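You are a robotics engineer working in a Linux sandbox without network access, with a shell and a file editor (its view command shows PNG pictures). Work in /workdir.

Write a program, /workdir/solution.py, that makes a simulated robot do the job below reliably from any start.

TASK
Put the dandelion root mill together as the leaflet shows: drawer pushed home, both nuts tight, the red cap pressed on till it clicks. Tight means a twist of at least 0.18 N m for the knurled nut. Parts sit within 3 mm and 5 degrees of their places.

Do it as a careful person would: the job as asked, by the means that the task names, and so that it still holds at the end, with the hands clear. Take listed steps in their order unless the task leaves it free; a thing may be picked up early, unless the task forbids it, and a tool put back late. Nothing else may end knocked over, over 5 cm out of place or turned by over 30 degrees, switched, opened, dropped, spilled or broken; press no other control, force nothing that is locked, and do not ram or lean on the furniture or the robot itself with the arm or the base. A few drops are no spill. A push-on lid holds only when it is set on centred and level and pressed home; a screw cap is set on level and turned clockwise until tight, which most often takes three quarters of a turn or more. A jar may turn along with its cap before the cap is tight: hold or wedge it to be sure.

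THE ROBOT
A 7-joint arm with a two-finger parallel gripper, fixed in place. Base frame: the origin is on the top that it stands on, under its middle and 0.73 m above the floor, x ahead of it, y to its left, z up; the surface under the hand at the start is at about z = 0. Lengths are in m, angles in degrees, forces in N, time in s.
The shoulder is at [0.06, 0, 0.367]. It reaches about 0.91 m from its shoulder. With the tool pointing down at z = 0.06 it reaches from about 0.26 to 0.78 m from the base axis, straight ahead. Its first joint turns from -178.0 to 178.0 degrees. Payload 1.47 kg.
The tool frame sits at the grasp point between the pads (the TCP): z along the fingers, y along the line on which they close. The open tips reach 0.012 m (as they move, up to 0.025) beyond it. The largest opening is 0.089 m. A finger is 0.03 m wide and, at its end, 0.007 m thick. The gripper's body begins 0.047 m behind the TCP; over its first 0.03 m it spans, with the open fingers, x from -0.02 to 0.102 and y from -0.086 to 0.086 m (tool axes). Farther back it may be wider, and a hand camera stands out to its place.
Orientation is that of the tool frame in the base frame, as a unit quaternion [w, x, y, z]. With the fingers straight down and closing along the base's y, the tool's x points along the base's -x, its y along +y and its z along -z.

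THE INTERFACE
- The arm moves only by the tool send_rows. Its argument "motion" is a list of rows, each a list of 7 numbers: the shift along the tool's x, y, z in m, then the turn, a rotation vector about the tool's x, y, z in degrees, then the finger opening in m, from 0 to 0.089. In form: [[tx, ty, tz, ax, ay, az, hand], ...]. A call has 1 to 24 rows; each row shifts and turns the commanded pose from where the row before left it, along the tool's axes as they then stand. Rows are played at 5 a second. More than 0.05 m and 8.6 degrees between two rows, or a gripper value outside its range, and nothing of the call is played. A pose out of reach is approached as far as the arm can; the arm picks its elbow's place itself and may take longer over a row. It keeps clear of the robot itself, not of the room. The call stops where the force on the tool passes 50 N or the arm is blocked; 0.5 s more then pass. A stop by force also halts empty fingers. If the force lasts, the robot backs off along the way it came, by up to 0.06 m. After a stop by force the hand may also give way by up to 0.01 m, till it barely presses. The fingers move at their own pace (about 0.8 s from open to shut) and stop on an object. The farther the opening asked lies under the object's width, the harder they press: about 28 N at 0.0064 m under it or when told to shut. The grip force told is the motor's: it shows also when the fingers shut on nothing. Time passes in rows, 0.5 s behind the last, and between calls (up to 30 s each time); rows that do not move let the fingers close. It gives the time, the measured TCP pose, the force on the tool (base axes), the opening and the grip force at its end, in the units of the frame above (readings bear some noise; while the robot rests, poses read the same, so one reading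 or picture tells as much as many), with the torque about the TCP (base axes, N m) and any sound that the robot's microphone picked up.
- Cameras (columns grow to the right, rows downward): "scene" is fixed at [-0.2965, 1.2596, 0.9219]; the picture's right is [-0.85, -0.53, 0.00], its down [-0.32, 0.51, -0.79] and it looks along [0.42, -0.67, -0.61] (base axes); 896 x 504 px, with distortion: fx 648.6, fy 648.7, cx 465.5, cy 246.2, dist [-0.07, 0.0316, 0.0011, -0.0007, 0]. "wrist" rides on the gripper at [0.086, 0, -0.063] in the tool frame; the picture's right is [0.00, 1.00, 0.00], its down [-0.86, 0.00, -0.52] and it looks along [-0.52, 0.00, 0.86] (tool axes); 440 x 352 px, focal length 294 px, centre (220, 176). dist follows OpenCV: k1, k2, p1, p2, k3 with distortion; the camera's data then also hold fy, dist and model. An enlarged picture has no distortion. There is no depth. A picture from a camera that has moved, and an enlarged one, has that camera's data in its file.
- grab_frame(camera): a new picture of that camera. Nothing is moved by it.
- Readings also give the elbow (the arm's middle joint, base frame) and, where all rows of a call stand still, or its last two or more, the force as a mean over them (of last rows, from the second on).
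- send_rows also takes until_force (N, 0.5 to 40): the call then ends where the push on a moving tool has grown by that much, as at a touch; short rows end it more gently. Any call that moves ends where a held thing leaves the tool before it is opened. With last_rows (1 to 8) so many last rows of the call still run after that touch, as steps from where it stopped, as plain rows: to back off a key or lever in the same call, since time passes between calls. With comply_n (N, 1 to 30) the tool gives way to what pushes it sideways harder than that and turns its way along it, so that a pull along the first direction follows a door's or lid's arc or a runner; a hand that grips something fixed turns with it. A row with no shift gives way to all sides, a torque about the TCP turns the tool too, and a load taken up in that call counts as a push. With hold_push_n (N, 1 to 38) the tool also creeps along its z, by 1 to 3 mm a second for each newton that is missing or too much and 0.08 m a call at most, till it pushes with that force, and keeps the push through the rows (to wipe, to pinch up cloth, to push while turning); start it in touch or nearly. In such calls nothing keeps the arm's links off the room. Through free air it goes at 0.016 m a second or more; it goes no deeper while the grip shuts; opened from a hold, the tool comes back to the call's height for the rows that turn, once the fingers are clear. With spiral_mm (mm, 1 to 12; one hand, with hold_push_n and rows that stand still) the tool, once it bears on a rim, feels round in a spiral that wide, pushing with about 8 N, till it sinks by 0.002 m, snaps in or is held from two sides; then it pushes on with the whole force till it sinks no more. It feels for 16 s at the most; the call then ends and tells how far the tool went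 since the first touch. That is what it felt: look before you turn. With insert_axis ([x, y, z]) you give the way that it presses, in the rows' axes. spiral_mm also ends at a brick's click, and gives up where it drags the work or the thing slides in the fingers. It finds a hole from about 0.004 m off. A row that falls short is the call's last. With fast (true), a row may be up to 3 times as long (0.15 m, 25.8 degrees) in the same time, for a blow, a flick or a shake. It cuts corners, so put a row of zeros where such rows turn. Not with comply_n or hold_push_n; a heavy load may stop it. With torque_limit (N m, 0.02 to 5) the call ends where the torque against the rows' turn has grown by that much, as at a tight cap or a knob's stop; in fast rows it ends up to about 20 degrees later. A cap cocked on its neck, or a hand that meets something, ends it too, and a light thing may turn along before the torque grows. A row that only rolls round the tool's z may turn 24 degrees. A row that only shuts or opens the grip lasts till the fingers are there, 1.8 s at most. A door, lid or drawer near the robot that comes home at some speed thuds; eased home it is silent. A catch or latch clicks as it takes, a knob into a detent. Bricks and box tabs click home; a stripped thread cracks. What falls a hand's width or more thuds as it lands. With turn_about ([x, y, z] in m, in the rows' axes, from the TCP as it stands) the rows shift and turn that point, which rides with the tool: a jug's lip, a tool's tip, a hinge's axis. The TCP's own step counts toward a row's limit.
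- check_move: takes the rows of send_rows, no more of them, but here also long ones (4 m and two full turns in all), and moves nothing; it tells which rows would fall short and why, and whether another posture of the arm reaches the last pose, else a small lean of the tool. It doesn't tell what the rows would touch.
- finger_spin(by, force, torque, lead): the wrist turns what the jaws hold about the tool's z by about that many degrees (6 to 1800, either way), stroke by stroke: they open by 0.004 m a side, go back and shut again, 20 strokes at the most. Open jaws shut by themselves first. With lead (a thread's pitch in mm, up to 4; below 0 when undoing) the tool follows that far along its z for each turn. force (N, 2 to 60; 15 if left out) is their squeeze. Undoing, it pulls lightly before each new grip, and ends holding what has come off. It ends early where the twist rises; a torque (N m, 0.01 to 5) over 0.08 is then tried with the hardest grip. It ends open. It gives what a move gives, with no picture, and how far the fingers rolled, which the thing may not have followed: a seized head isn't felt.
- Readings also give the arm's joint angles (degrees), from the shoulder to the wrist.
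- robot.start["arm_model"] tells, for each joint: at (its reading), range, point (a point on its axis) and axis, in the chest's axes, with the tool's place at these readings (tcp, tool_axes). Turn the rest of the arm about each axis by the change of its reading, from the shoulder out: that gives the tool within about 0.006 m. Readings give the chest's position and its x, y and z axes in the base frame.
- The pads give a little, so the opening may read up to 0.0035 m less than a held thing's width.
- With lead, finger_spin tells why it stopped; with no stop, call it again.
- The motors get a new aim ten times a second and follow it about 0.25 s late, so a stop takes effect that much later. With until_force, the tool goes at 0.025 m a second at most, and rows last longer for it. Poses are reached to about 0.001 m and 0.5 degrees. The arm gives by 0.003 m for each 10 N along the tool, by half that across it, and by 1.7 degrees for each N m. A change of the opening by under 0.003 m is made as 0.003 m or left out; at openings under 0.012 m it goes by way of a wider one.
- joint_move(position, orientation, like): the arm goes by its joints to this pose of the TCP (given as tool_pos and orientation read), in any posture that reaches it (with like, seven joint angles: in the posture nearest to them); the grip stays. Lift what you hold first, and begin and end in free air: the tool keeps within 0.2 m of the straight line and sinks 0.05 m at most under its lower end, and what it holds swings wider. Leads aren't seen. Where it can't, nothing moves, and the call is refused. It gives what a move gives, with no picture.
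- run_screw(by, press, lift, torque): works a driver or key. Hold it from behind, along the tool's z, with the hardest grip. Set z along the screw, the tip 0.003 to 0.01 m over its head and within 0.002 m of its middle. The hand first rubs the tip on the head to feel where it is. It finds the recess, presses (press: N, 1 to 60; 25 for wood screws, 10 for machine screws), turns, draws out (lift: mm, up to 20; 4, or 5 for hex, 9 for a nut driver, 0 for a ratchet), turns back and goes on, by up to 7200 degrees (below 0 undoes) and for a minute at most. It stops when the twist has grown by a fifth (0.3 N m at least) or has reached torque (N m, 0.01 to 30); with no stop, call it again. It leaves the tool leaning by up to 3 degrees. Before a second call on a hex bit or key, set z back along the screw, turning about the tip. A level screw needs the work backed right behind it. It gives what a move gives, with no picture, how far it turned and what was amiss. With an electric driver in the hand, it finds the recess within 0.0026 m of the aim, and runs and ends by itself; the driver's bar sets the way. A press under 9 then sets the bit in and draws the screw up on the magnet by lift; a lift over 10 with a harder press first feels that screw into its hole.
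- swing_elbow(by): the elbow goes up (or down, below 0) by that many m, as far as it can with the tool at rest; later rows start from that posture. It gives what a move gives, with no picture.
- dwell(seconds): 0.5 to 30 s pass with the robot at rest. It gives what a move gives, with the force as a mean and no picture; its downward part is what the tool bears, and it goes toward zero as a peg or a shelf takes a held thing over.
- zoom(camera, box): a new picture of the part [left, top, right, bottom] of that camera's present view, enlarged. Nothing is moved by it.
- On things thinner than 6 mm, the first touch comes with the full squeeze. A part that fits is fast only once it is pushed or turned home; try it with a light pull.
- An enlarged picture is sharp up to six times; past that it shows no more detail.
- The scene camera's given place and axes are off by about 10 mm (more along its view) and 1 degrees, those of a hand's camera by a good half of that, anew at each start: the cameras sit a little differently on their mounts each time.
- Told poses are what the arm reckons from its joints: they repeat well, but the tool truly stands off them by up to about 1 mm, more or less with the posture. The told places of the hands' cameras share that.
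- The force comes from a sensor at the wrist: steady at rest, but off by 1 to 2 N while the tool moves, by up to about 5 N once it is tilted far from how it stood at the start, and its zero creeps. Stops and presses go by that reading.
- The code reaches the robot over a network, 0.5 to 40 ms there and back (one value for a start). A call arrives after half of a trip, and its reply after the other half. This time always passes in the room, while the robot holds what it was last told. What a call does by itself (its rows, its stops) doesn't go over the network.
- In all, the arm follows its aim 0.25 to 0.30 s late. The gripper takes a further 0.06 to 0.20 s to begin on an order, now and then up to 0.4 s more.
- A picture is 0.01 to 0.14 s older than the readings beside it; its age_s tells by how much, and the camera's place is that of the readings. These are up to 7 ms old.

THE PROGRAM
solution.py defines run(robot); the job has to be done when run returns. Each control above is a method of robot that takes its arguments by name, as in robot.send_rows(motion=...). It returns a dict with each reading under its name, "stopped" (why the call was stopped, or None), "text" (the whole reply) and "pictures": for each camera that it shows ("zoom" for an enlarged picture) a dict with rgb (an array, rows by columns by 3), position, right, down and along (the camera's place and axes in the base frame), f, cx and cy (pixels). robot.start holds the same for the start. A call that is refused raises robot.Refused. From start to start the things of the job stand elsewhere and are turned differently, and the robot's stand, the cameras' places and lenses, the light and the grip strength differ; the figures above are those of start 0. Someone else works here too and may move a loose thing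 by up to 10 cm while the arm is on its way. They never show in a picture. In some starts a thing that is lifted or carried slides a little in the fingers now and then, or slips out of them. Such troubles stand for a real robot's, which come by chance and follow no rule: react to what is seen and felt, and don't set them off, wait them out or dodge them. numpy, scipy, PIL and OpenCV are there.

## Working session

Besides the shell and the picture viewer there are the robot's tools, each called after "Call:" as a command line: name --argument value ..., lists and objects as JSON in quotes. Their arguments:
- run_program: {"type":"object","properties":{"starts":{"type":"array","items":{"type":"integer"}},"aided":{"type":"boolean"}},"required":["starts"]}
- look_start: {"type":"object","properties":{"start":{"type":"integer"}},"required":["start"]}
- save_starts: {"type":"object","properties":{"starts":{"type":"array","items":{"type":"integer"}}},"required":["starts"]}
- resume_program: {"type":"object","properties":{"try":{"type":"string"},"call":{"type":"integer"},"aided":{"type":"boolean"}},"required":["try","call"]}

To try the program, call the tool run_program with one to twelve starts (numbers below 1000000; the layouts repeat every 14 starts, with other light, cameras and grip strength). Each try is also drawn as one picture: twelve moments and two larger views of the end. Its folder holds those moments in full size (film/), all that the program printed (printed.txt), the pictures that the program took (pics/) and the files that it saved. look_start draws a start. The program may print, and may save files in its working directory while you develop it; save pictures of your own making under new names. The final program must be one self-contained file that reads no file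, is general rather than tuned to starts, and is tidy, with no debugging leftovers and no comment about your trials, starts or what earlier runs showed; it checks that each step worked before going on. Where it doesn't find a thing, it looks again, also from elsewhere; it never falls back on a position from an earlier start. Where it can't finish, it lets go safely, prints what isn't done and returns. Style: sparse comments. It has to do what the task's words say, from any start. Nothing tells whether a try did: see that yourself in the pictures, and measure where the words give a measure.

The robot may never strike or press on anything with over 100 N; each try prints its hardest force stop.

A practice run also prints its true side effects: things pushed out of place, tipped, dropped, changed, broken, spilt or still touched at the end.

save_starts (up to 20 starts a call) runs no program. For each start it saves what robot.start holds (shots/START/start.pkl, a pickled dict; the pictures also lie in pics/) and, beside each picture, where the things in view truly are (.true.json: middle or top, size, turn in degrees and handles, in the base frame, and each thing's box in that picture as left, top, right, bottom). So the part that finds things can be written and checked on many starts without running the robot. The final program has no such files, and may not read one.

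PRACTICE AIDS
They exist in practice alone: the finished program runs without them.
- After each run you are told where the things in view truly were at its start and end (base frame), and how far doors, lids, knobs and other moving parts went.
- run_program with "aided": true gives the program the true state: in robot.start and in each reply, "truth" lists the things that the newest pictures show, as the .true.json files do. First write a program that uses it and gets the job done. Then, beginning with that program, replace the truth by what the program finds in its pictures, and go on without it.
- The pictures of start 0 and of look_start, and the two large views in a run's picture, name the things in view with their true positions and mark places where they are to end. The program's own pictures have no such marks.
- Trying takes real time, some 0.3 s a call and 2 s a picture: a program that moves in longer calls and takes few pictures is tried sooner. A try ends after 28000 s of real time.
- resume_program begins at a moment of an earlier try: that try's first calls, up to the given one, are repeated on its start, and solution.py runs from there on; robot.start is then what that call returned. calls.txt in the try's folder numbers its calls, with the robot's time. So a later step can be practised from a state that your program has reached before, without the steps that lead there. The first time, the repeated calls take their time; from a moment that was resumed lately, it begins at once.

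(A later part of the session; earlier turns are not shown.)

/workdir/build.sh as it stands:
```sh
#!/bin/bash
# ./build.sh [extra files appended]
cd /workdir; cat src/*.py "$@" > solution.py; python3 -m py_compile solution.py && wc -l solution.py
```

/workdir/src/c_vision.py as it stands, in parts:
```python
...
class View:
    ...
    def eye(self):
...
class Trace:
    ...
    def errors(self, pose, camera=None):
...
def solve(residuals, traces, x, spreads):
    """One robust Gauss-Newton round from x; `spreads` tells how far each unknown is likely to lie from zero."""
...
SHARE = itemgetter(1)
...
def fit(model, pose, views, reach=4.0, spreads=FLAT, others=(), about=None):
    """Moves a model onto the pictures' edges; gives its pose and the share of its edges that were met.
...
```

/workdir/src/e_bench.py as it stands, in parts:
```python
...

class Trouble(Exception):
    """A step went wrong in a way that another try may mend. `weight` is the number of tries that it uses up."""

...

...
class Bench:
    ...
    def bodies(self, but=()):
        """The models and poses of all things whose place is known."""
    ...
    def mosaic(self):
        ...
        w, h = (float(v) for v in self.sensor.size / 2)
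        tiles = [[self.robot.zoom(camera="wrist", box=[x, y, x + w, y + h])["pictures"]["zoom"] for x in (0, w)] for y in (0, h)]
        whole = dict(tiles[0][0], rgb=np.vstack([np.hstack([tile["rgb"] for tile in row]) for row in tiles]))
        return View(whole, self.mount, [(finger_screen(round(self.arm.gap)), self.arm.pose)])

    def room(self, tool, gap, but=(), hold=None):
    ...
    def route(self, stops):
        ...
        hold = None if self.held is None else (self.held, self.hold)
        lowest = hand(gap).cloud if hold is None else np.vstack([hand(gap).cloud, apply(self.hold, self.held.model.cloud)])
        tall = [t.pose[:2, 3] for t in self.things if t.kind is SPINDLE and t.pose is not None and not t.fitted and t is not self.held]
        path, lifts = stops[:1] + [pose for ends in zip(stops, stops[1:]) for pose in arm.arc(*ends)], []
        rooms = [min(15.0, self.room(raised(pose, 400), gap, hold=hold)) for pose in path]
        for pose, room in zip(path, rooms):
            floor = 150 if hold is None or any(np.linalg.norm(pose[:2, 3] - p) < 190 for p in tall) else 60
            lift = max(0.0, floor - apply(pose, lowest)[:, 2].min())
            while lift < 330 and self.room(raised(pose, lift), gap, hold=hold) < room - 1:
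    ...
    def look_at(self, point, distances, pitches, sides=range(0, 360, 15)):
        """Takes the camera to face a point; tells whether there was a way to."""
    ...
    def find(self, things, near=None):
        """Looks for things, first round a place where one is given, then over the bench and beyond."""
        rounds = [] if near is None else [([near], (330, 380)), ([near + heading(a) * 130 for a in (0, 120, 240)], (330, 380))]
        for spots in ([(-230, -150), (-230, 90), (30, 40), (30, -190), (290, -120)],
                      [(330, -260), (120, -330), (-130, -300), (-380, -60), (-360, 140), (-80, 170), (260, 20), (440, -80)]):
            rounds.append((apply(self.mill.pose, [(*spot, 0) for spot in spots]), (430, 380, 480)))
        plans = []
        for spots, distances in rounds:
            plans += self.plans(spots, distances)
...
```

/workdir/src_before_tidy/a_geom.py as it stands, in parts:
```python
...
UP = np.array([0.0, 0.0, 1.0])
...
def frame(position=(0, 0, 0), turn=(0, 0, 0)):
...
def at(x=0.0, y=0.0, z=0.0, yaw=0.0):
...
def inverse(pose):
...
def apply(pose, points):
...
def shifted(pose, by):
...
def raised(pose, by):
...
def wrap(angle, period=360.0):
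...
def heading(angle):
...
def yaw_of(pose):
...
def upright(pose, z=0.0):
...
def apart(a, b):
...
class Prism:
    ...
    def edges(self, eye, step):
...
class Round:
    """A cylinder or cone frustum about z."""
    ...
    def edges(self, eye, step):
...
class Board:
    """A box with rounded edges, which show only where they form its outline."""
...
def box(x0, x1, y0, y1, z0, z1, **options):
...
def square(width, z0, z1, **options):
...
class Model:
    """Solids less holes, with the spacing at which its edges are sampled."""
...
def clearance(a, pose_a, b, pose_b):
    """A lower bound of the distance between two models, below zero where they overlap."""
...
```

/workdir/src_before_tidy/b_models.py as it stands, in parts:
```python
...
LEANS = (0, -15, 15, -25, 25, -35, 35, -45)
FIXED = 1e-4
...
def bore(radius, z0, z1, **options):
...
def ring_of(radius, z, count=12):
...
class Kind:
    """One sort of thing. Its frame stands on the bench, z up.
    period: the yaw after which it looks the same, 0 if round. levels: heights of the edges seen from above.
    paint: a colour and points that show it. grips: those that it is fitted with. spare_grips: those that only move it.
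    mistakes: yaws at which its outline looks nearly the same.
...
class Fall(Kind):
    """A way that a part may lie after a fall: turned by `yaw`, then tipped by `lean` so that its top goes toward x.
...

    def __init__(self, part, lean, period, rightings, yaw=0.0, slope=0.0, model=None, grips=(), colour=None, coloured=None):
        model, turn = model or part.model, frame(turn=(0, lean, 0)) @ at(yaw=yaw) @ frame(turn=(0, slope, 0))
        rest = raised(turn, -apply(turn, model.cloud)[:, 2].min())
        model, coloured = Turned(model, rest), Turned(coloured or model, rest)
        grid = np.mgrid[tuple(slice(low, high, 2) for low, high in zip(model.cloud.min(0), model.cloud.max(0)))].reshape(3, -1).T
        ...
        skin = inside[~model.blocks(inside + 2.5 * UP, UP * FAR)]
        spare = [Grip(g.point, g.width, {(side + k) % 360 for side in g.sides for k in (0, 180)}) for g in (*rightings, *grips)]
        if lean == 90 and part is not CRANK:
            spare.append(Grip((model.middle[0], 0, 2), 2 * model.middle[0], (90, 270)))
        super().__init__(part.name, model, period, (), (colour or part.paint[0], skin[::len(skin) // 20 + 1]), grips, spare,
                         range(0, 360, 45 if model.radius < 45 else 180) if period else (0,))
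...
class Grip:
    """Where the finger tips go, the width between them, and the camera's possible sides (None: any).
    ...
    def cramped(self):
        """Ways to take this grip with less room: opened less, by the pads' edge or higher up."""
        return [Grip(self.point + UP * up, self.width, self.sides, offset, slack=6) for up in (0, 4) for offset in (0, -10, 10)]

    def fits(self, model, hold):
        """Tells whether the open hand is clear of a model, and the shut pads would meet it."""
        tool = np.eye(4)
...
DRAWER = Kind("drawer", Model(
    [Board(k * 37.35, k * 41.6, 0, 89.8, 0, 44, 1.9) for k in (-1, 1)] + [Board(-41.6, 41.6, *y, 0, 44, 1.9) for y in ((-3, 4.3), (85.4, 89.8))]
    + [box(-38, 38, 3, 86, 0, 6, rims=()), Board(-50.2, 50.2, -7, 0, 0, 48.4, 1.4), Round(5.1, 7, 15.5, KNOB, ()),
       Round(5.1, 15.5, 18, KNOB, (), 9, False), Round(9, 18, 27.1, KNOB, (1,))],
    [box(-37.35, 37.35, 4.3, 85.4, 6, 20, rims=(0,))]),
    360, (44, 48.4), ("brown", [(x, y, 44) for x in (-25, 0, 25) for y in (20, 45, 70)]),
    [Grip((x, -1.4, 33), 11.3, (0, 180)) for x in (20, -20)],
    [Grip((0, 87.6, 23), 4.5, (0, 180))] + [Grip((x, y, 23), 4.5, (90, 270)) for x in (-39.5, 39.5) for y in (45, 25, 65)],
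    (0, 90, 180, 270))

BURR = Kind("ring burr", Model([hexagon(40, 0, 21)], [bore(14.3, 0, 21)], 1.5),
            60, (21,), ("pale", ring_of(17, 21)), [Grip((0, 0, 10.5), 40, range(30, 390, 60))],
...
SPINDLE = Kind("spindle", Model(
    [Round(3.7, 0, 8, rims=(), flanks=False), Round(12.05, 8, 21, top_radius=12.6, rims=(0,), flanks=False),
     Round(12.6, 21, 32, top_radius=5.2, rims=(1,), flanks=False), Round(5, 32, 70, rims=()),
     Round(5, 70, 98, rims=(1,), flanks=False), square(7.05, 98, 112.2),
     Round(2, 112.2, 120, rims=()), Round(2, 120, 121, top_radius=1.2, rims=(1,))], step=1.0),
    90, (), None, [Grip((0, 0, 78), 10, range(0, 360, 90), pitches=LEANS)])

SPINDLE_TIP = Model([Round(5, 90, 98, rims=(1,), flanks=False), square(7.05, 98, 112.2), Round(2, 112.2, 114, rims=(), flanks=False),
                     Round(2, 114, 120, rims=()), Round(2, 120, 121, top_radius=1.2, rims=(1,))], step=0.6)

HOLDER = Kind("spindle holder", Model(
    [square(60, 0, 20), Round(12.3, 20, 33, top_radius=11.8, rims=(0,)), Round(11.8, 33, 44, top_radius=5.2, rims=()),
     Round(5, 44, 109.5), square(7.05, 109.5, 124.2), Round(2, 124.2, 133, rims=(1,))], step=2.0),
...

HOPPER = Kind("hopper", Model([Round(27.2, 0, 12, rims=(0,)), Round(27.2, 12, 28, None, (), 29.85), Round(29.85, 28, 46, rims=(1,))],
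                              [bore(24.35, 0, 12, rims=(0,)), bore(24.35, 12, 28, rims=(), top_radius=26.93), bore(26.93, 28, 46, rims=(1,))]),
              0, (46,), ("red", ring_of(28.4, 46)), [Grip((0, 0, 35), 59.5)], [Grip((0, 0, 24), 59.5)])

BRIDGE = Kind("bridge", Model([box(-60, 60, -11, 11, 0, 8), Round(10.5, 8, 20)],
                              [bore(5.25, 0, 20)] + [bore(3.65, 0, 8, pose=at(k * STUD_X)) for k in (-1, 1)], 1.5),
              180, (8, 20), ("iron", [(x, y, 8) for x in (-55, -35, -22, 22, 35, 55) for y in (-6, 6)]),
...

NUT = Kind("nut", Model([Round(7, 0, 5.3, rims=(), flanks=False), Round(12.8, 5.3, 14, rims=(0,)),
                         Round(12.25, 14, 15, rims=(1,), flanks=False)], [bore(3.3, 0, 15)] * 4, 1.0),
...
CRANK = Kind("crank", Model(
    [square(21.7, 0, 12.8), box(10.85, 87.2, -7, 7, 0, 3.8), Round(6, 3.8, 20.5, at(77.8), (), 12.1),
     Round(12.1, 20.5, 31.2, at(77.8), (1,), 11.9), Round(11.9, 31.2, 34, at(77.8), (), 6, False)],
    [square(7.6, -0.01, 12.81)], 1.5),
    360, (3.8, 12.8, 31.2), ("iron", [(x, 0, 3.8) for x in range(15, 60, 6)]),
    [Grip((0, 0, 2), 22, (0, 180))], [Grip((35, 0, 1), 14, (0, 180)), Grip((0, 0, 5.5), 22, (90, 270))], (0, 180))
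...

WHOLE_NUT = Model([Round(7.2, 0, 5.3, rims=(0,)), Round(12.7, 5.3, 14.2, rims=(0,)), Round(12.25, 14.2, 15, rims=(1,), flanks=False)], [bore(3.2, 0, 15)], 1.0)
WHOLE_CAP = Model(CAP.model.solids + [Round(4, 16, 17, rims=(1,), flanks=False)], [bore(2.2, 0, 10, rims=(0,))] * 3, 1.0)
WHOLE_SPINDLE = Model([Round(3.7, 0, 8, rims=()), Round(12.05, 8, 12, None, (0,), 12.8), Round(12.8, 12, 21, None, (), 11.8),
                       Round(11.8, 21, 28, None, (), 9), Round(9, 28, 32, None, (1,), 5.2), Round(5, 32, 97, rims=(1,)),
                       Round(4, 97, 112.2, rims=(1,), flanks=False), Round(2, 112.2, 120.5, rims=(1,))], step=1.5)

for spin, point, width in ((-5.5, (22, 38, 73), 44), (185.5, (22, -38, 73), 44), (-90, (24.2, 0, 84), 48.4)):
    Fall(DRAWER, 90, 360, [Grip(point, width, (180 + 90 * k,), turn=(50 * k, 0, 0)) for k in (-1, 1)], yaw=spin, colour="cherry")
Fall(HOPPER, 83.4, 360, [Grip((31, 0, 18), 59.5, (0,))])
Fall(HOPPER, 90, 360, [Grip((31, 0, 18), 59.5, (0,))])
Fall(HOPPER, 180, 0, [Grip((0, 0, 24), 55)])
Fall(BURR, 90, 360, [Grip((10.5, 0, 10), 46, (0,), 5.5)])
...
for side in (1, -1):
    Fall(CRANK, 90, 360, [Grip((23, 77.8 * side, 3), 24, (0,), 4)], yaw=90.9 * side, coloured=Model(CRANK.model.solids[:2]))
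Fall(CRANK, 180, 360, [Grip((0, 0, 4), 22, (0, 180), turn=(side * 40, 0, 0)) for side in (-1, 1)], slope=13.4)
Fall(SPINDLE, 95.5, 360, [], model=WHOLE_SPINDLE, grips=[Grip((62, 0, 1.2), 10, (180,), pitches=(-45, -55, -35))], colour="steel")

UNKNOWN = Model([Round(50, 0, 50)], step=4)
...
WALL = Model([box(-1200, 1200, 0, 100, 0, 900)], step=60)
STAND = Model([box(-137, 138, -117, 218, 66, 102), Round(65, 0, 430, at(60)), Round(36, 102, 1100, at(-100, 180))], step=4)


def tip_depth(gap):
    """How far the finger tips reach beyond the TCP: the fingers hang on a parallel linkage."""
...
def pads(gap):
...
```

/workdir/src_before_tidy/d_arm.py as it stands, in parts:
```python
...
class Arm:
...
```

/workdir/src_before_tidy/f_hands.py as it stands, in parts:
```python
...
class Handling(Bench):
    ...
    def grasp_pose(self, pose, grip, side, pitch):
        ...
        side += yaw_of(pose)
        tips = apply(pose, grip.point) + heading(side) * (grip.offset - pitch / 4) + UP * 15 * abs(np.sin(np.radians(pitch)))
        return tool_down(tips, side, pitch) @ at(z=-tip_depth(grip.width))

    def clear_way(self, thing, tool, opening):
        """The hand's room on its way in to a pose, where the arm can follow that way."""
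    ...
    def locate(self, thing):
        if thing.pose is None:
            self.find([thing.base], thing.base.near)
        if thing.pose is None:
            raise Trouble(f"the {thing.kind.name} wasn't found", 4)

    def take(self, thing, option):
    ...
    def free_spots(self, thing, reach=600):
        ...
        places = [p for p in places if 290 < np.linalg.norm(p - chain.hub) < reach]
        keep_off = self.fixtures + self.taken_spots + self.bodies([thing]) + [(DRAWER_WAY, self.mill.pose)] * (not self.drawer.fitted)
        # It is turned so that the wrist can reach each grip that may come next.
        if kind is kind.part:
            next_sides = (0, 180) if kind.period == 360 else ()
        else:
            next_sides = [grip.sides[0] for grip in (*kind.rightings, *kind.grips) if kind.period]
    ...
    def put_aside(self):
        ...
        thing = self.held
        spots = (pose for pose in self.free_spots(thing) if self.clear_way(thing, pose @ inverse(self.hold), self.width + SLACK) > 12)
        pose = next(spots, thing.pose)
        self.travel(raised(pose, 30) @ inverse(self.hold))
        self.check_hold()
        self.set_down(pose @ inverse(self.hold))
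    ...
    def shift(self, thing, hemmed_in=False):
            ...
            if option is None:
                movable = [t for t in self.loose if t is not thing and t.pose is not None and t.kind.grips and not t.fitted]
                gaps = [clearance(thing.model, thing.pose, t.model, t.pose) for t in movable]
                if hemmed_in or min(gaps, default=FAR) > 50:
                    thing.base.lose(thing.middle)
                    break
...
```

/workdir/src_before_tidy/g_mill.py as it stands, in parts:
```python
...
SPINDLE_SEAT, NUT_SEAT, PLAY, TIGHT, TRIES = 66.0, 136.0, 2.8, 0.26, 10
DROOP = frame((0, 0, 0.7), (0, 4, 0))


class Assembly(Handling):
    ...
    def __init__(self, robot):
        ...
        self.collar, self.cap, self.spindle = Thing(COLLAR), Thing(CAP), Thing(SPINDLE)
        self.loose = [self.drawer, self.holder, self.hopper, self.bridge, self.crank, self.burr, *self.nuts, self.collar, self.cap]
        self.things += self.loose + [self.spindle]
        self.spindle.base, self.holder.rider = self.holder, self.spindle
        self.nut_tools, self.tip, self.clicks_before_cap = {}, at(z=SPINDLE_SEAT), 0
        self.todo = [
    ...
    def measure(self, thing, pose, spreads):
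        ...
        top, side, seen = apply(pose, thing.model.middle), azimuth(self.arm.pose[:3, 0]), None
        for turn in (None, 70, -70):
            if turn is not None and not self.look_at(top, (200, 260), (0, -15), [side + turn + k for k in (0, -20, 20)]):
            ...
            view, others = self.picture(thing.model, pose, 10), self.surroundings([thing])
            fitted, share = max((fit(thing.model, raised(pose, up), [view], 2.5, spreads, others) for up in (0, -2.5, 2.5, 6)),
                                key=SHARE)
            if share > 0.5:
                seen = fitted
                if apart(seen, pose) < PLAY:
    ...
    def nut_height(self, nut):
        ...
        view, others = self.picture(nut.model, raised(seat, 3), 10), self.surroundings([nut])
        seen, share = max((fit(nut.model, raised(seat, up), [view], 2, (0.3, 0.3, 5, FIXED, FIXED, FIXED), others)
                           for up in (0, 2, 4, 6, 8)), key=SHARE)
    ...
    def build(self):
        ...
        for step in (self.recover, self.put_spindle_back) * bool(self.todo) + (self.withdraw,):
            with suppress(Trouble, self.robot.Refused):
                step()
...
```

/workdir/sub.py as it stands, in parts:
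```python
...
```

```bash
cd /workdir; cat > tmp/ed.py <<'EOF'
import glob
R = {}
def L(f, n, text, count=1): R.setdefault(f, []).append((n, count, text.strip('\n')))

L('b', 48, '''
    def __init__(self, part, lean, period, rightings, yaw=0.0, slope=0.0, model=None, grips=(),
                 colour=None, coloured=None):
''')
L('b', 52, '''
        ticks = tuple(slice(low, high, 2) for low, high in zip(model.cloud.min(0), model.cloud.max(0)))
        grid = np.mgrid[ticks].reshape(3, -1).T
''')
L('b', 55, '''
        spare = [Grip(g.point, g.width, {(side + k) % 360 for side in g.sides for k in (0, 180)})
                 for g in (*rightings, *grips)]
''')
L('b', 58, '''
        paint = (colour or part.paint[0], skin[::len(skin) // 20 + 1])
        mistakes = range(0, 360, 45 if model.radius < 45 else 180) if period else (0,)
        super().__init__(part.name, model, period, (), paint, grips, spare, mistakes)
''', 2)
L('b', 76, '''
        self.point, self.width, self.offset = np.array(point, float), width, offset
        self.pitches, self.turn = pitches, turn
''')
L('b', 81, '''
        return [Grip(self.point + UP * up, self.width, self.sides, offset, slack=6)
                for up in (0, 4) for offset in (0, -10, 10)]
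''')
L('b', 85, '''
        opened, shut, tool = hand(round(self.opening)), pads(self.width - 3), np.eye(4)
        return clearance(opened, tool, model, hold) > 0.5 > clearance(shut, tool, model, hold)
''', 2)
L('b', 104, '''
    [Board(k * 37.35, k * 41.6, 0, 89.8, 0, 44, 1.9) for k in (-1, 1)]
    + [Board(-41.6, 41.6, *y, 0, 44, 1.9) for y in ((-3, 4.3), (85.4, 89.8))]
''')
L('b', 110, '''
    [Grip((0, 87.6, 23), 4.5, (0, 180))]
    + [Grip((x, y, 23), 4.5, (90, 270)) for x in (-39.5, 39.5) for y in (45, 25, 65)],
''')
L('b', 124, '''
SPINDLE_TIP = Model(
    [Round(5, 90, 98, rims=(1,), flanks=False), square(7.05, 98, 112.2), Round(2, 112.2, 114, rims=(), flanks=False),
     Round(2, 114, 120, rims=()), Round(2, 120, 121, top_radius=1.2, rims=(1,))], step=0.6)
''', 2)
L('b', 134, '''
HOPPER = Kind("hopper", Model(
    [Round(27.2, 0, 12, rims=(0,)), Round(27.2, 12, 28, rims=(), top_radius=29.85), Round(29.85, 28, 46, rims=(1,))],
    [bore(24.35, 0, 12, rims=(0,)), bore(24.35, 12, 28, rims=(), top_radius=26.93), bore(26.93, 28, 46, rims=(1,))]),
    0, (46,), ("red", ring_of(28.4, 46)), [Grip((0, 0, 35), 59.5)], [Grip((0, 0, 24), 59.5)])
''', 3)
L('b', 160, '''
WHOLE_NUT = Model([Round(7.2, 0, 5.3, rims=(0,)), Round(12.7, 5.3, 14.2, rims=(0,)),
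                   Round(12.25, 14.2, 15, rims=(1,), flanks=False)], [bore(3.2, 0, 15)], 1.0)
WHOLE_CAP = Model(CAP.model.solids + [Round(4, 16, 17, rims=(1,), flanks=False)],
                  [bore(2.2, 0, 10, rims=(0,), weight=3)], 1.0)
WHOLE_SPINDLE = Model(
    [Round(3.7, 0, 8, rims=()), Round(12.05, 8, 12, None, (0,), 12.8), Round(12.8, 12, 21, None, (), 11.8),
     Round(11.8, 21, 28, None, (), 9), Round(9, 28, 32, None, (1,), 5.2), Round(5, 32, 97, rims=(1,)),
     Round(4, 97, 112.2, rims=(1,), flanks=False), Round(2, 112.2, 120.5, rims=(1,))], step=1.5)
'''.replace("[bore(2.2, 0, 10, rims=(0,), weight=3)]", "[bore(2.2, 0, 10, rims=(0,))] * 3"), 5)
L('b', 167, '''
    Fall(DRAWER, 90, 360, [Grip(point, width, (180 + 90 * k,), turn=(50 * k, 0, 0)) for k in (-1, 1)],
         yaw=spin, colour="cherry")
''')
L('b', 181, '''
    Fall(CRANK, 90, 360, [Grip((23, 77.8 * side, 3), 24, (0,), 4)],
         yaw=90.9 * side, coloured=Model(CRANK.model.solids[:2]))
''')
L('b', 183, '''
Fall(SPINDLE, 95.5, 360, [], grips=[Grip((62, 0, 1.2), 10, (180,), pitches=(-45, -55, -35))],
     model=WHOLE_SPINDLE, colour="steel")
''')
L('b', 191, '''
STAND = Model([box(-137, 138, -117, 218, 66, 102), Round(65, 0, 430, at(60)), Round(36, 102, 1100, at(-100, 180))],
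              step=4)
''')
L('b', 200, '''
    tip = tip_depth(gap)
    return [box(-half, half, *sorted((k * (gap / 2 + y0), k * (gap / 2 + y1))), tip - z0, tip - z1)
''')
L('c', 100, '''
        normal = jacobian.T @ (jacobian * w[:, None]) + np.diag(prior)
        step = -np.linalg.solve(normal, jacobian.T @ (w * base) + prior * x)
''')
L('c', 150, '''
            moved, offset = mill @ frame(d[:3], d[3:6]), frame(d[6:9], d[9:])
            return np.concatenate([t.errors(moved, t.view.told @ offset) for t in traces])
''')
L('c', 291, '''
    bands = np.array([[(x + s * dx) * heading(0) + (h + s * dh) * slant for (x, h), (dx, dh) in border]
                      for s in (-14, 14)])
''', 2)
L('d', 15, '''
        tool_axes = Rotation.from_matrix(np.array(model["tool_axes"]).T).as_matrix()
        self.tool = chest @ frame(np.array(model["tcp"]) * 1000, tool_axes)
''')
L('d', 67, '''
        sounds = [line for line in self.text.splitlines() if line.startswith("heard")]
        self.clicks += any("click" in sound or "snap" in sound for sound in sounds)
''')
L('e', 92, '''
        tiles = [[self.robot.zoom(camera="wrist", box=[x, y, x + w, y + h])["pictures"]["zoom"] for x in (0, w)]
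                 for y in (0, h)]
''')
L('e', 108, '''
        lowest = hand(gap).cloud
        if hold is not None:
            lowest = np.vstack([lowest, apply(self.hold, self.held.model.cloud)])
        tall = [t.pose[:2, 3] for t in self.things
                if t.kind is SPINDLE and t.pose is not None and not t.fitted and t is not self.held]
''', 2)
L('e', 136, '''
        """Untwists the arm where its elbow has wandered, from a pose in which that swings the hand least."""
''')
L('e', 224, '''
        wall = self.mill.pose @ at(y=rear)
        self.fixtures[1:4] = [(BEHIND_LEAFLET, pose), (WALL, wall), (OTHERS_WORK, self.mill.pose)]
''')
L('e', 255, '''
        rounds = []
        if near is not None:
            rounds = [([near], (330, 380)), ([near + heading(a) * 130 for a in (0, 120, 240)], (330, 380))]
        for spots in (BENCH_SPOTS, OUTER_SPOTS):
''', 3)
L('f', 14, '''
        tips = apply(pose, grip.point) + heading(side) * (grip.offset - pitch / 4)
        tips[2] += 15 * abs(np.sin(np.radians(pitch)))
''')
L('f', 22, '''
        gaps = (opening, opening, max(opening, WIDE))
        return min(self.room(pose, gap, [thing, thing.base]) for pose, gap in zip(way, gaps))
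''')
L('f', 28, '''
            wrist = 0.2 * abs(wrap(roll - 50 * thing.misses)) + max(0, abs(roll) - 90)
            return 4 * abs(option[2]) + wrist + 10 * grips.index(option[0])
''')
L('f', 31, '''
        options = [(grip, side, pitch) for grip in grips for side in grip.sides for pitch in pitches or grip.pitches]
        for option in sorted(options, key=effort):
            tool, grip = self.grasp_pose(thing.pose, *option), option[0]
            hold = inverse(tool) @ thing.pose
            if self.room(tool, grip.opening, [thing, thing.base]) < best[0] or not grip.fits(thing.model, hold):
                continue
            room = self.clear_way(thing, tool, grip.opening)
            if room > best[0] and suits(hold, grip):
''', 6)
L('f', 79, '''
        turned = wrap(yaw_of(thing.pose) - yaw_of(before))
        if thing.kind is not kind or apart(before, thing.pose) > 8 or abs(turned) > 8:
''')
L('f', 121, '''
        """Measures how the held thing sits, as it may have slid or turned; tells whether it was made out."""
''')
L('f', 158, '''
        keep_off = self.fixtures + self.taken_spots + self.bodies([thing])
        if not self.drawer.fitted:
            keep_off.append((DRAWER_WAY, self.mill.pose))
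''')
L('f', 186, '''
        spots = (pose for pose in self.free_spots(thing)
                 if self.clear_way(thing, pose @ inverse(self.hold), self.width + SLACK) > 12)
''')
L('f', 213, '''
        """Moves a thing to a free spot, with a leaning hand if need be; without room, its neighbour goes first."""
''')
L('f', 217, '''
            cramped = [way for grip in grips for way in grip.cramped()]
            option = self.best_grasp(thing, grips, LEANS) or self.best_grasp(thing, cramped, LEANS)
''')
L('f', 221, '''
                movable = [t for t in self.loose
                           if t is not thing and t.pose is not None and t.kind.grips and not t.fitted]
''')
L('g', 17, '''
        self.loose = [self.drawer, self.holder, self.hopper, self.bridge, self.crank, self.burr, *self.nuts,
                      self.collar, self.cap]
''')
L('g', 44, '''
        """The turns of a seat in the base frame that the hand can serve with this hold; the handiest come first."""
''')
L('g', 59, '''
            hold = hold @ thing.kind.rest
            return not thing.kind.period or self.seatings(thing, hold, grip.width, self.mill.pose @ seat, rise)
''')
L('g', 90, '''
            turn = wrap(yaw_of(tip) - yaw_of(pose), 90) if thing is self.crank else 0.0
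            pose = at(*tip[:2, 3], pose[2, 3], yaw_of(pose) + turn)
''')
L('g', 151, '''
            way = [raised(self.arm.aim, 3), raised(pose, entry - 3) @ inverse(self.hold)]
            self.arm.follow(way, step=3, until_force=6)
''')
L('g', 161, '''
            if turn and not self.look_at(top, (200, 260), (0, -15), [side + turn + k for k in (0, -20, 20)]):
''')
L('g', 164, '''
            fitted, share = max((fit(thing.model, raised(pose, up), [view], 2.5, spreads, others)
                                 for up in (0, -2.5, 2.5, 6)), key=SHARE)
''', 2)
L('g', 196, '''
            if thing.pose is None:
                continue
            if min(clearance(drawer.model, self.mill.pose @ pose, thing.model, thing.pose) for pose in way) < 3:
''')
L('g', 224, '''
            missing = float(np.clip(force - (zero - arm.force) @ inward, 2, 40))
            arm.move(shifted(end, force / 2 * inward), step=1, until_force=missing)
''')
L('g', 235, '''
        """Draws the bridge to the left against its studs, as the crank's weight leans the spindle to the right."""
''')
L('g', 252, '''
        if self.nut_height(nut) is None and self.measure(nut, raised(pose, 4), ON_STUD) is None:
''')
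L('g', 338, '''
            guesses = [upright(crank.pose, 164) @ at(yaw=yaw) @ DROOP for yaw in range(-42, 43, 6)]
            seen, share = max((fit(crank.model, guess, [view], 3, (1, 1, 1, 1, 2, 10), others) for guess in guesses),
                              key=SHARE)
''', 2)
for f, edits in R.items():
    path = glob.glob(f'/workdir/src/{f}_*.py')[0]; lines = open(path).read().split('\n')
    for n, count, text in sorted(edits, reverse=True):
        lines[n - 1:n - 1 + count] = text.split('\n')
    open(path, 'w').write('\n'.join(lines))
from sub import sub
sub('e', '''class Trouble(Exception):''', '''BENCH_SPOTS = [(-230, -150), (-230, 90), (30, 40), (30, -190), (290, -120)]
OUTER_SPOTS = [(330, -260), (120, -330), (-130, -300), (-380, -60), (-360, 140), (-80, 170), (260, 20), (440, -80)]


class Trouble(Exception):''')
sub('g', '''DROOP = frame((0, 0, 0.7), (0, 4, 0))
''', '''DROOP = frame((0, 0, 0.7), (0, 4, 0))
ON_STUD = (0.3, 0.3, 5, FIXED, FIXED, FIXED)
''')
sub('g', '''[view], 2, (0.3, 0.3, 5, FIXED, FIXED, FIXED), others)''', '''[view], 2, ON_STUD, others)''')
sub('g', '''for turn in (None, 70, -70):''', '''for turn in (0, 70, -70):''')
sub('b', '''NUT = Kind("nut", Model(''', '''# A hole that is listed several times counts for more in a fit.
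NUT = Kind("nut", Model(''')
sub('g', "with suppress(Trouble, self.robot.Refused):", "with suppress(Exception):")
EOF
./py tmp/ed.py; awk 'length>120{print FILENAME":"FNR": "$0}' src/*.py; for f in src/*.py; do diff src_before_tidy/$(basename $f) $f; done | grep -c .; ./build.sh; diff src_before_tidy/f_hands.py src/f_hands.py; diff src_before_tidy/g_mill.py src/g_mill.py
```

```text
304
1891 solution.py
14c14,15
<         tips = apply(pose, grip.point) + heading(side) * (grip.offset - pitch / 4) + UP * 15 * abs(np.sin(np.radians(pitch)))
---
>         tips = apply(pose, grip.point) + heading(side) * (grip.offset - pitch / 4)
>         tips[2] += 15 * abs(np.sin(np.radians(pitch)))
22c23,24
<         return min(self.room(pose, gap, [thing, thing.base]) for pose, gap in zip(way, (opening, opening, max(opening, WIDE))))
---
>         gaps = (opening, opening, max(opening, WIDE))
>         return min(self.room(pose, gap, [thing, thing.base]) for pose, gap in zip(way, gaps))
28c30,31
<             return 4 * abs(option[2]) + 0.2 * abs(wrap(roll - 50 * thing.misses)) + max(0, abs(roll) - 90) + 10 * grips.index(option[0])
---
>             wrist = 0.2 * abs(wrap(roll - 50 * thing.misses)) + max(0, abs(roll) - 90)
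>             return 4 * abs(option[2]) + wrist + 10 * grips.index(option[0])
31c34,35
<         for option in sorted(((g, side, pitch) for g in grips for side in g.sides for pitch in pitches or g.pitches), key=effort):
---
>         options = [(grip, side, pitch) for grip in grips for side in grip.sides for pitch in pitches or grip.pitches]
>         for option in sorted(options, key=effort):
33c37,38
<             if self.room(tool, grip.opening, [thing, thing.base]) < best[0] or not grip.fits(thing.model, inverse(tool) @ thing.pose):
---
>             hold = inverse(tool) @ thing.pose
>             if self.room(tool, grip.opening, [thing, thing.base]) < best[0] or not grip.fits(thing.model, hold):
36c41
<             if room > best[0] and suits(inverse(tool) @ thing.pose, grip):
---
>             if room > best[0] and suits(hold, grip):
79c84,85
<         if thing.kind is not kind or apart(before, thing.pose) > 8 or abs(wrap(yaw_of(thing.pose) - yaw_of(before))) > 8:
---
>         turned = wrap(yaw_of(thing.pose) - yaw_of(before))
>         if thing.kind is not kind or apart(before, thing.pose) > 8 or abs(turned) > 8:
121c127
<         """Measures how the held thing sits in the fingers, where it may have slid or turned; tells whether it was made out."""
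---
>         """Measures how the held thing sits, as it may have slid or turned; tells whether it was made out."""
158c164,166
<         keep_off = self.fixtures + self.taken_spots + self.bodies([thing]) + [(DRAWER_WAY, self.mill.pose)] * (not self.drawer.fitted)
---
>         keep_off = self.fixtures + self.taken_spots + self.bodies([thing])
>         if not self.drawer.fitted:
>             keep_off.append((DRAWER_WAY, self.mill.pose))
186c194,195
<         spots = (pose for pose in self.free_spots(thing) if self.clear_way(thing, pose @ inverse(self.hold), self.width + SLACK) > 12)
---
>         spots = (pose for pose in self.free_spots(thing)
>                  if self.clear_way(thing, pose @ inverse(self.hold), self.width + SLACK) > 12)
213c222
<         """Moves a thing to a free spot, with a leaning hand if need be; where that has no room, its neighbour goes first."""
---
>         """Moves a thing to a free spot, with a leaning hand if need be; without room, its neighbour goes first."""
217c226,227
<             option = self.best_grasp(thing, grips, LEANS) or self.best_grasp(thing, [c for g in grips for c in g.cramped()], LEANS)
---
>             cramped = [way for grip in grips for way in grip.cramped()]
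>             option = self.best_grasp(thing, grips, LEANS) or self.best_grasp(thing, cramped, LEANS)
221c231,232
<                 movable = [t for t in self.loose if t is not thing and t.pose is not None and t.kind.grips and not t.fitted]
---
>                 movable = [t for t in self.loose
>                            if t is not thing and t.pose is not None and t.kind.grips and not t.fitted]
6a7
> ON_STUD = (0.3, 0.3, 5, FIXED, FIXED, FIXED)
17c18,19
<         self.loose = [self.drawer, self.holder, self.hopper, self.bridge, self.crank, self.burr, *self.nuts, self.collar, self.cap]
---
>         self.loose = [self.drawer, self.holder, self.hopper, self.bridge, self.crank, self.burr, *self.nuts,
>                       self.collar, self.cap]
44c46
<         """The turns of a seat, given in the base frame, that the hand can serve with this hold; the handiest come first."""
---
>         """The turns of a seat in the base frame that the hand can serve with this hold; the handiest come first."""
59c61,62
<             return not thing.kind.period or self.seatings(thing, hold @ thing.kind.rest, grip.width, self.mill.pose @ seat, rise)
---
>             hold = hold @ thing.kind.rest
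>             return not thing.kind.period or self.seatings(thing, hold, grip.width, self.mill.pose @ seat, rise)
90c93,94
<             pose = at(*tip[:2, 3], pose[2, 3], yaw_of(pose) + wrap(yaw_of(tip) - yaw_of(pose), 90) * (thing is self.crank))
---
>             turn = wrap(yaw_of(tip) - yaw_of(pose), 90) if thing is self.crank else 0.0
>             pose = at(*tip[:2, 3], pose[2, 3], yaw_of(pose) + turn)
151c155,156
<             self.arm.follow([raised(self.arm.aim, 3), raised(pose, entry - 3) @ inverse(self.hold)], step=3, until_force=6)
---
>             way = [raised(self.arm.aim, 3), raised(pose, entry - 3) @ inverse(self.hold)]
>             self.arm.follow(way, step=3, until_force=6)
160,161c165,166
<         for turn in (None, 70, -70):
<             if turn is not None and not self.look_at(top, (200, 260), (0, -15), [side + turn + k for k in (0, -20, 20)]):
---
>         for turn in (0, 70, -70):
>             if turn and not self.look_at(top, (200, 260), (0, -15), [side + turn + k for k in (0, -20, 20)]):
164,165c169,170
<             fitted, share = max((fit(thing.model, raised(pose, up), [view], 2.5, spreads, others) for up in (0, -2.5, 2.5, 6)),
<                                 key=SHARE)
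---
>             fitted, share = max((fit(thing.model, raised(pose, up), [view], 2.5, spreads, others)
>                                  for up in (0, -2.5, 2.5, 6)), key=SHARE)
196c201,203
<             if thing.pose is not None and min(clearance(drawer.model, self.mill.pose @ p, thing.model, thing.pose) for p in way) < 3:
---
>             if thing.pose is None:
>                 continue
>             if min(clearance(drawer.model, self.mill.pose @ pose, thing.model, thing.pose) for pose in way) < 3:
224c231,232
<             arm.move(shifted(end, force / 2 * inward), step=1, until_force=float(np.clip(force - (zero - arm.force) @ inward, 2, 40)))
---
>             missing = float(np.clip(force - (zero - arm.force) @ inward, 2, 40))
>             arm.move(shifted(end, force / 2 * inward), step=1, until_force=missing)
235c243
<         """Draws the bridge against its studs, away from the crank's side: the crank's weight leans the spindle the other way."""
---
>         """Draws the bridge to the left against its studs, as the crank's weight leans the spindle to the right."""
252c260
<         if self.nut_height(nut) is None and self.measure(nut, raised(pose, 4), (0.3, 0.3, 5, FIXED, FIXED, FIXED)) is None:
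---
>         if self.nut_height(nut) is None and self.measure(nut, raised(pose, 4), ON_STUD) is None:
260c268
<         seen, share = max((fit(nut.model, raised(seat, up), [view], 2, (0.3, 0.3, 5, FIXED, FIXED, FIXED), others)
---
>         seen, share = max((fit(nut.model, raised(seat, up), [view], 2, ON_STUD, others)
338,339c346,348
<             seen, share = max((fit(crank.model, upright(crank.pose, 164) @ at(yaw=yaw) @ DROOP, [view], 3, (1, 1, 1, 1, 2, 10), others)
<                                for yaw in range(-42, 43, 6)), key=SHARE)
---
>             guesses = [upright(crank.pose, 164) @ at(yaw=yaw) @ DROOP for yaw in range(-42, 43, 6)]
>             seen, share = max((fit(crank.model, guess, [view], 3, (1, 1, 1, 1, 2, 10), others) for guess in guesses),
>                               key=SHARE)
388c397
<             with suppress(Trouble, self.robot.Refused):
---
>             with suppress(Exception):
```

```bash
cd /workdir; cat > tmp/ed.py <<'EOF'
from sub import sub
sub('g', '''    def withdraw(self):
        self.arm.move(raised(self.arm.aim, max(0.0, 330 - self.arm.aim[2, 3])), step=20)

''', '')
sub('e', '''    def viewpoints(self,''', '''    def withdraw(self):
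        self.arm.move(raised(self.arm.aim, max(0.0, 330 - self.arm.aim[2, 3])), step=20)

    def viewpoints(self,''')
sub('e', '''            if bearing is not None:
                self.arm.swing(''', '''            if bearing is not None:
                self.withdraw()
                self.arm.swing(''')
EOF
./py tmp/ed.py
cat >> tmp/log.py <<'EOF'
_fo = Arm.follow
def _fo2(self, poses, *a, **k):
    if k.get('until_force') == 10: _log('NOTFREE', len(poses), _sys._getframe(2).f_code.co_name, _sys._getframe(3).f_code.co_name)
    return _fo(self, poses, *a, **k)
Arm.follow = _fo2
EOF
cat > tmp/cmp.py <<'EOF'
import glob, numpy as np, symtable, builtins
def load(d):
    g={}; src=''.join(open(f).read() for f in sorted(glob.glob(d+'/*.py'))); exec(src,g); return g,src
a,_=load('/workdir/src_before_tidy'); b,src=load('/workdir/src')
eye=np.array([100.,-150,300]); n=0
def same(x,y):
    global n; n+=1
    assert np.allclose(x.cloud,y.cloud) and np.allclose(x.edges(eye)[0],y.edges(eye)[0])
for k,v in a.items():
    if isinstance(v,a['Model']): same(v,b[k])
    if isinstance(v,a['Kind']):
        for x,y in zip([v]+v.falls,[b[k]]+b[k].falls,strict=True):
            same(x.model,y.model); assert list(x.mistakes)==list(y.mistakes) and (x.paint is None or (x.paint[0]==y.paint[0] and np.allclose(x.paint[1],y.paint[1])))
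            for gs in ('grips','spare_grips','rightings'):
                for p,q in zip(getattr(x,gs),getattr(y,gs),strict=True): assert str(vars(p))==str(vars(q))
same(a['hand'](30),b['hand'](30)); print('models same',n)
used=set()
def walk(t):
    for s in t.get_symbols():
        if s.is_global() and s.is_referenced():
            used.add(s.get_name())
            if s.get_name() not in b and not hasattr(builtins,s.get_name()): print('undefined',s.get_name())
        if t.get_type()=='function' and s.is_local() and s.is_assigned() and not s.is_referenced() and s.get_name()!='_' and not any(s.get_name() in c.get_identifiers() for c in t.get_children()): print('unused',t.get_name(),s.get_name())
    for c in t.get_children(): walk(c)
walk(symtable.symtable(src,'s','exec'))
import re
print('unused globals',[k for k in b if len(re.findall(r'\b'+k+r'\b',src))==1])
print('unused methods',[m for m in set(re.findall(r'def (\w+)',src)) if len(re.findall(r'\b'+m+r'\b',src))==1])
EOF
./py tmp/cmp.py; ./build.sh tmp/log.py tmp/noscene.py
```

```text
models same 44
undefined k
undefined y
undefined x
unused __init__ points
unused __init__ flat
unused finger_boxes tip
unused residuals moved
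unused residuals offset
unused sightings_of middle
unused sightings_of turns
unused find_mill plan
unused find_leaflet slant
unused find_leaflet border
unused find_leaflet s
unused mosaic w
unused mosaic y
unused route heights
unused locate_mill bearing
unused locate_mill way
unused locate_mill roll
unused free_spots middle
unused free_spots next_sides
unused free_spots place
unused measure side
unused slide_drawer_in mill
unused globals []
unused methods []
2042 solution.py
```

Call:
run_program --starts '[5,0,1,6]' --aided true

```text
start 5: the program ran to its end; ended at 139 s after 65 calls; force stops 0; side effects: none; picture: runs/042_start5/film.png
truly, at the start (base frame, m): grounds drawer middle [0.344, -0.14, 0.024], turned -20.0 degrees; ring burr middle [0.707, -0.331, 0.011], turned 6.0 degrees; burr spindle middle [0.73, -0.197, 0.073], turned -53.0 degrees; mill hopper middle [0.487, 0.059, 0.023], turned 35.0 degrees; bearing bridge middle [0.608, -0.325, 0.01], turned 33.0 degrees; spacer collar middle [0.336, 0.081, 0.008], turned 151.0 degrees; mill crank middle [0.534, -0.216, 0.017], turned -58.0 degrees; knurled nut middle [0.459, -0.091, 0.008], turned 116.0 degrees; knurled nut middle [0.488, -0.257, 0.008], turned 131.0 degrees; spindle cap middle [0.552, 0.156, 0.009], turned 58.0 degrees
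truly, at the end (base frame, m): grounds drawer middle [0.344, -0.14, 0.024], turned -20.0 degrees; ring burr middle [0.707, -0.331, 0.011], turned 6.0 degrees; burr spindle middle [0.73, -0.197, 0.073], turned -53.0 degrees; mill hopper middle [0.487, 0.059, 0.023], turned 35.0 degrees; bearing bridge middle [0.608, -0.325, 0.01], turned 33.0 degrees; spacer collar middle [0.336, 0.081, 0.008], turned 151.0 degrees; mill crank middle [0.534, -0.216, 0.017], turned -58.0 degrees; knurled nut middle [0.459, -0.091, 0.008], turned 116.0 degrees; knurled nut middle [0.488, -0.257, 0.008], turned 131.0 degrees; spindle cap middle [0.552, 0.156, 0.009], turned 58.0 degrees; spindle holder middle [0.73, -0.197, 0.01], turned -53.0 degrees; mill leaflet middle [0.89, -0.078, 0.133], turned -41.0 degrees
0 0.23 | 1 0.87 [588. -67.] -45 | 2 0.75 [586. -73.] -45 [868. -98.] -42 | 3 0.72 [587. -73.] -45 [867. -97.] -41 | 4 0.59 [591. -78.] -45 | 5 0.44 | 6 0.38 | 
The mill is put together.

start 0: the program ran to its end; ended at 252 s after 111 calls; force stops 0; side effects: none; picture: runs/042_start0/film.png
truly, at the start (base frame, m): grounds drawer middle [0.231, 0.592, 0.024], turned 56.0 degrees; ring burr middle [0.293, 0.183, 0.011], turned 175.0 degrees; burr spindle middle [0.494, 0.381, 0.073], turned -105.0 degrees; mill hopper middle [0.486, 0.571, 0.023], turned -77.0 degrees; bearing bridge middle [0.397, 0.141, 0.01], turned -107.0 degrees; spacer collar middle [0.268, 0.701, 0.008], turned -103.0 degrees; mill crank middle [0.192, 0.334, 0.017], turned 146.0 degrees; knurled nut middle [0.203, 0.099, 0.008], turned -96.0 degrees; knurled nut middle [0.289, 0.113, 0.008], turned 96.0 degrees; spindle cap middle [0.357, 0.721, 0.009], turned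 24.0 degrees
truly, at the end (base frame, m): grounds drawer middle [0.231, 0.592, 0.024], turned 56.0 degrees; ring burr middle [0.293, 0.183, 0.011], turned 175.0 degrees; burr spindle middle [0.494, 0.381, 0.073], turned -105.0 degrees; mill hopper middle [0.486, 0.571, 0.023], turned -77.0 degrees; bearing bridge middle [0.397, 0.141, 0.01], turned -107.0 degrees; spacer collar middle [0.268, 0.701, 0.008], turned -103.0 degrees; mill crank middle [0.192, 0.334, 0.017], turned 146.0 degrees; knurled nut middle [0.203, 0.099, 0.008], turned -96.0 degrees; knurled nut middle [0.289, 0.113, 0.008], turned 96.0 degrees; spindle cap middle [0.357, 0.721, 0.009], turned 24.0 degrees; spindle holder middle [0.494, 0.381, 0.01], turned -105.0 degrees; mill leaflet middle [0.55, 0.075, 0.133], turned -89.0 degrees
0 0.4 | 1 0.3 | 2 0.37 | 3 0.31 | 4 0.37 | 5 0.78 [378. 436.] -90 | 6 0.8 [373. 436.] -90 | 
finding the mill: the mill's base and its leaflet weren't found
0 0.36 | 1 0.35 | 2 0.31 | 3 0.31 | 4 0.63 [383. 435.] -90 [539.  79.] -89 | 5 0.84 [377. 436.] -90 | 6 0.76 [373. 436.] -91 | 
The mill is put together.

start 1: the program ran to its end; ended at 142 s after 68 calls; force stops 0; side effects: none; picture: runs/042_start1/film.png
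truly, at the start (base frame, m): grounds drawer middle [0.369, 0.299, 0.024], turned -109.0 degrees; ring burr middle [0.697, -0.23, 0.011], turned 21.0 degrees; burr spindle middle [0.628, 0.07, 0.073], turned -40.0 degrees; mill hopper middle [0.337, 0.011, 0.023], turned -75.0 degrees; bearing bridge middle [0.711, -0.062, 0.01], turned -50.0 degrees; spacer collar middle [0.467, 0.17, 0.008], turned 42.0 degrees; mill crank middle [0.526, -0.263, 0.017], turned -32.0 degrees; knurled nut middle [0.38, -0.057, 0.008], turned -6.0 degrees; knurled nut middle [0.604, -0.358, 0.008], turned 124.0 degrees; spindle cap middle [0.423, -0.097, 0.009], turned 25.0 degrees; flower sign middle [0.24, 0.347, 0.038], turned -45.0 degrees; lettuce sign middle [0.201, 0.307, 0.038], turned -45.0 degrees; spindle holder middle [0.628, 0.07, 0.01], turned -40.0 degrees; leaf sign middle [0.198, 0.389, 0.038], turned -45.0 degrees; sign holder middle [0.199, 0.348, 0.01], turned -45.0 degrees; root sign middle [0.158, 0.349, 0.038], turned -45.0 degrees
truly, at the end (base frame, m): grounds drawer middle [0.369, 0.299, 0.024], turned -109.0 degrees; ring burr middle [0.697, -0.23, 0.011], turned 21.0 degrees; burr spindle middle [0.628, 0.07, 0.073], turned -40.0 degrees; mill hopper middle [0.337, 0.011, 0.023], turned -75.0 degrees; bearing bridge middle [0.711, -0.062, 0.01], turned -50.0 degrees; spacer collar middle [0.467, 0.17, 0.008], turned 42.0 degrees; mill crank middle [0.526, -0.263, 0.017], turned -32.0 degrees; knurled nut middle [0.38, -0.057, 0.008], turned -6.0 degrees; knurled nut middle [0.604, -0.358, 0.008], turned 124.0 degrees; spindle cap middle [0.423, -0.097, 0.009], turned 25.0 degrees; spindle holder middle [0.628, 0.07, 0.01], turned -40.0 degrees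; mill leaflet middle [0.891, -0.054, 0.133], turned -45.0 degrees
0 0.32 | 1 0.29 | 2 0.79 [525.  -4.] -45 | 3 0.71 [527.  -4.] -45 [880. -74.] -46 | 4 0.71 [528.  -3.] -45 | 5 0.35 | 6 0.47 | 
The mill is put together.

start 6: the program ran to its end; ended at 143 s after 65 calls; force stops 0; side effects: none; picture: runs/042_start6/film.png
truly, at the start (base frame, m): grounds drawer middle [0.246, -0.108, 0.024], turned 11.0 degrees; ring burr middle [0.177, -0.567, 0.011], turned -63.0 degrees; burr spindle middle [0.377, -0.531, 0.073], turned -108.0 degrees; mill hopper middle [0.192, -0.406, 0.023], turned -84.0 degrees; bearing bridge middle [0.369, -0.634, 0.01], turned 162.0 degrees; spacer collar middle [0.506, -0.272, 0.008], turned 11.0 degrees; mill crank middle [0.111, -0.696, 0.017], turned -175.0 degrees; knurled nut middle [0.46, -0.613, 0.008], turned 178.0 degrees; knurled nut middle [0.257, -0.607, 0.008], turned 51.0 degrees; spindle cap middle [0.343, -0.22, 0.009], turned 84.0 degrees
truly, at the end (base frame, m): grounds drawer middle [0.246, -0.108, 0.024], turned 11.0 degrees; ring burr middle [0.177, -0.567, 0.011], turned -63.0 degrees; burr spindle middle [0.377, -0.531, 0.073], turned -108.0 degrees; mill hopper middle [0.192, -0.406, 0.023], turned -84.0 degrees; bearing bridge middle [0.369, -0.634, 0.01], turned 162.0 degrees; spacer collar middle [0.506, -0.272, 0.008], turned 11.0 degrees; mill crank middle [0.111, -0.696, 0.017], turned -175.0 degrees; knurled nut middle [0.46, -0.613, 0.008], turned 178.0 degrees; knurled nut middle [0.257, -0.607, 0.008], turned 51.0 degrees; spindle cap middle [0.343, -0.22, 0.009], turned 84.0 degrees; spindle holder middle [0.377, -0.531, 0.01], turned -108.0 degrees; mill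 leaflet middle [0.592, -0.638, 0.133], turned -92.0 degrees
0 0.76 [ 382. -378.] -91 | 1 0.72 [ 382. -370.] -91 [ 577. -637.] -93 | 2 0.7 [ 379. -364.] -91 [ 578. -637.] -93 | 3 0.34 | 4 0.43 | 5 0.44 | 6 0.38 | 
The mill is put together.
```

```bash
cd /workdir; grep -c NOTFREE runs/042_*/log.txt; ./build.sh tmp/log.py
```

```text
runs/042_start0/log.txt:0
runs/042_start1/log.txt:0
runs/042_start5/log.txt:0
runs/042_start6/log.txt:0
2027 solution.py
```

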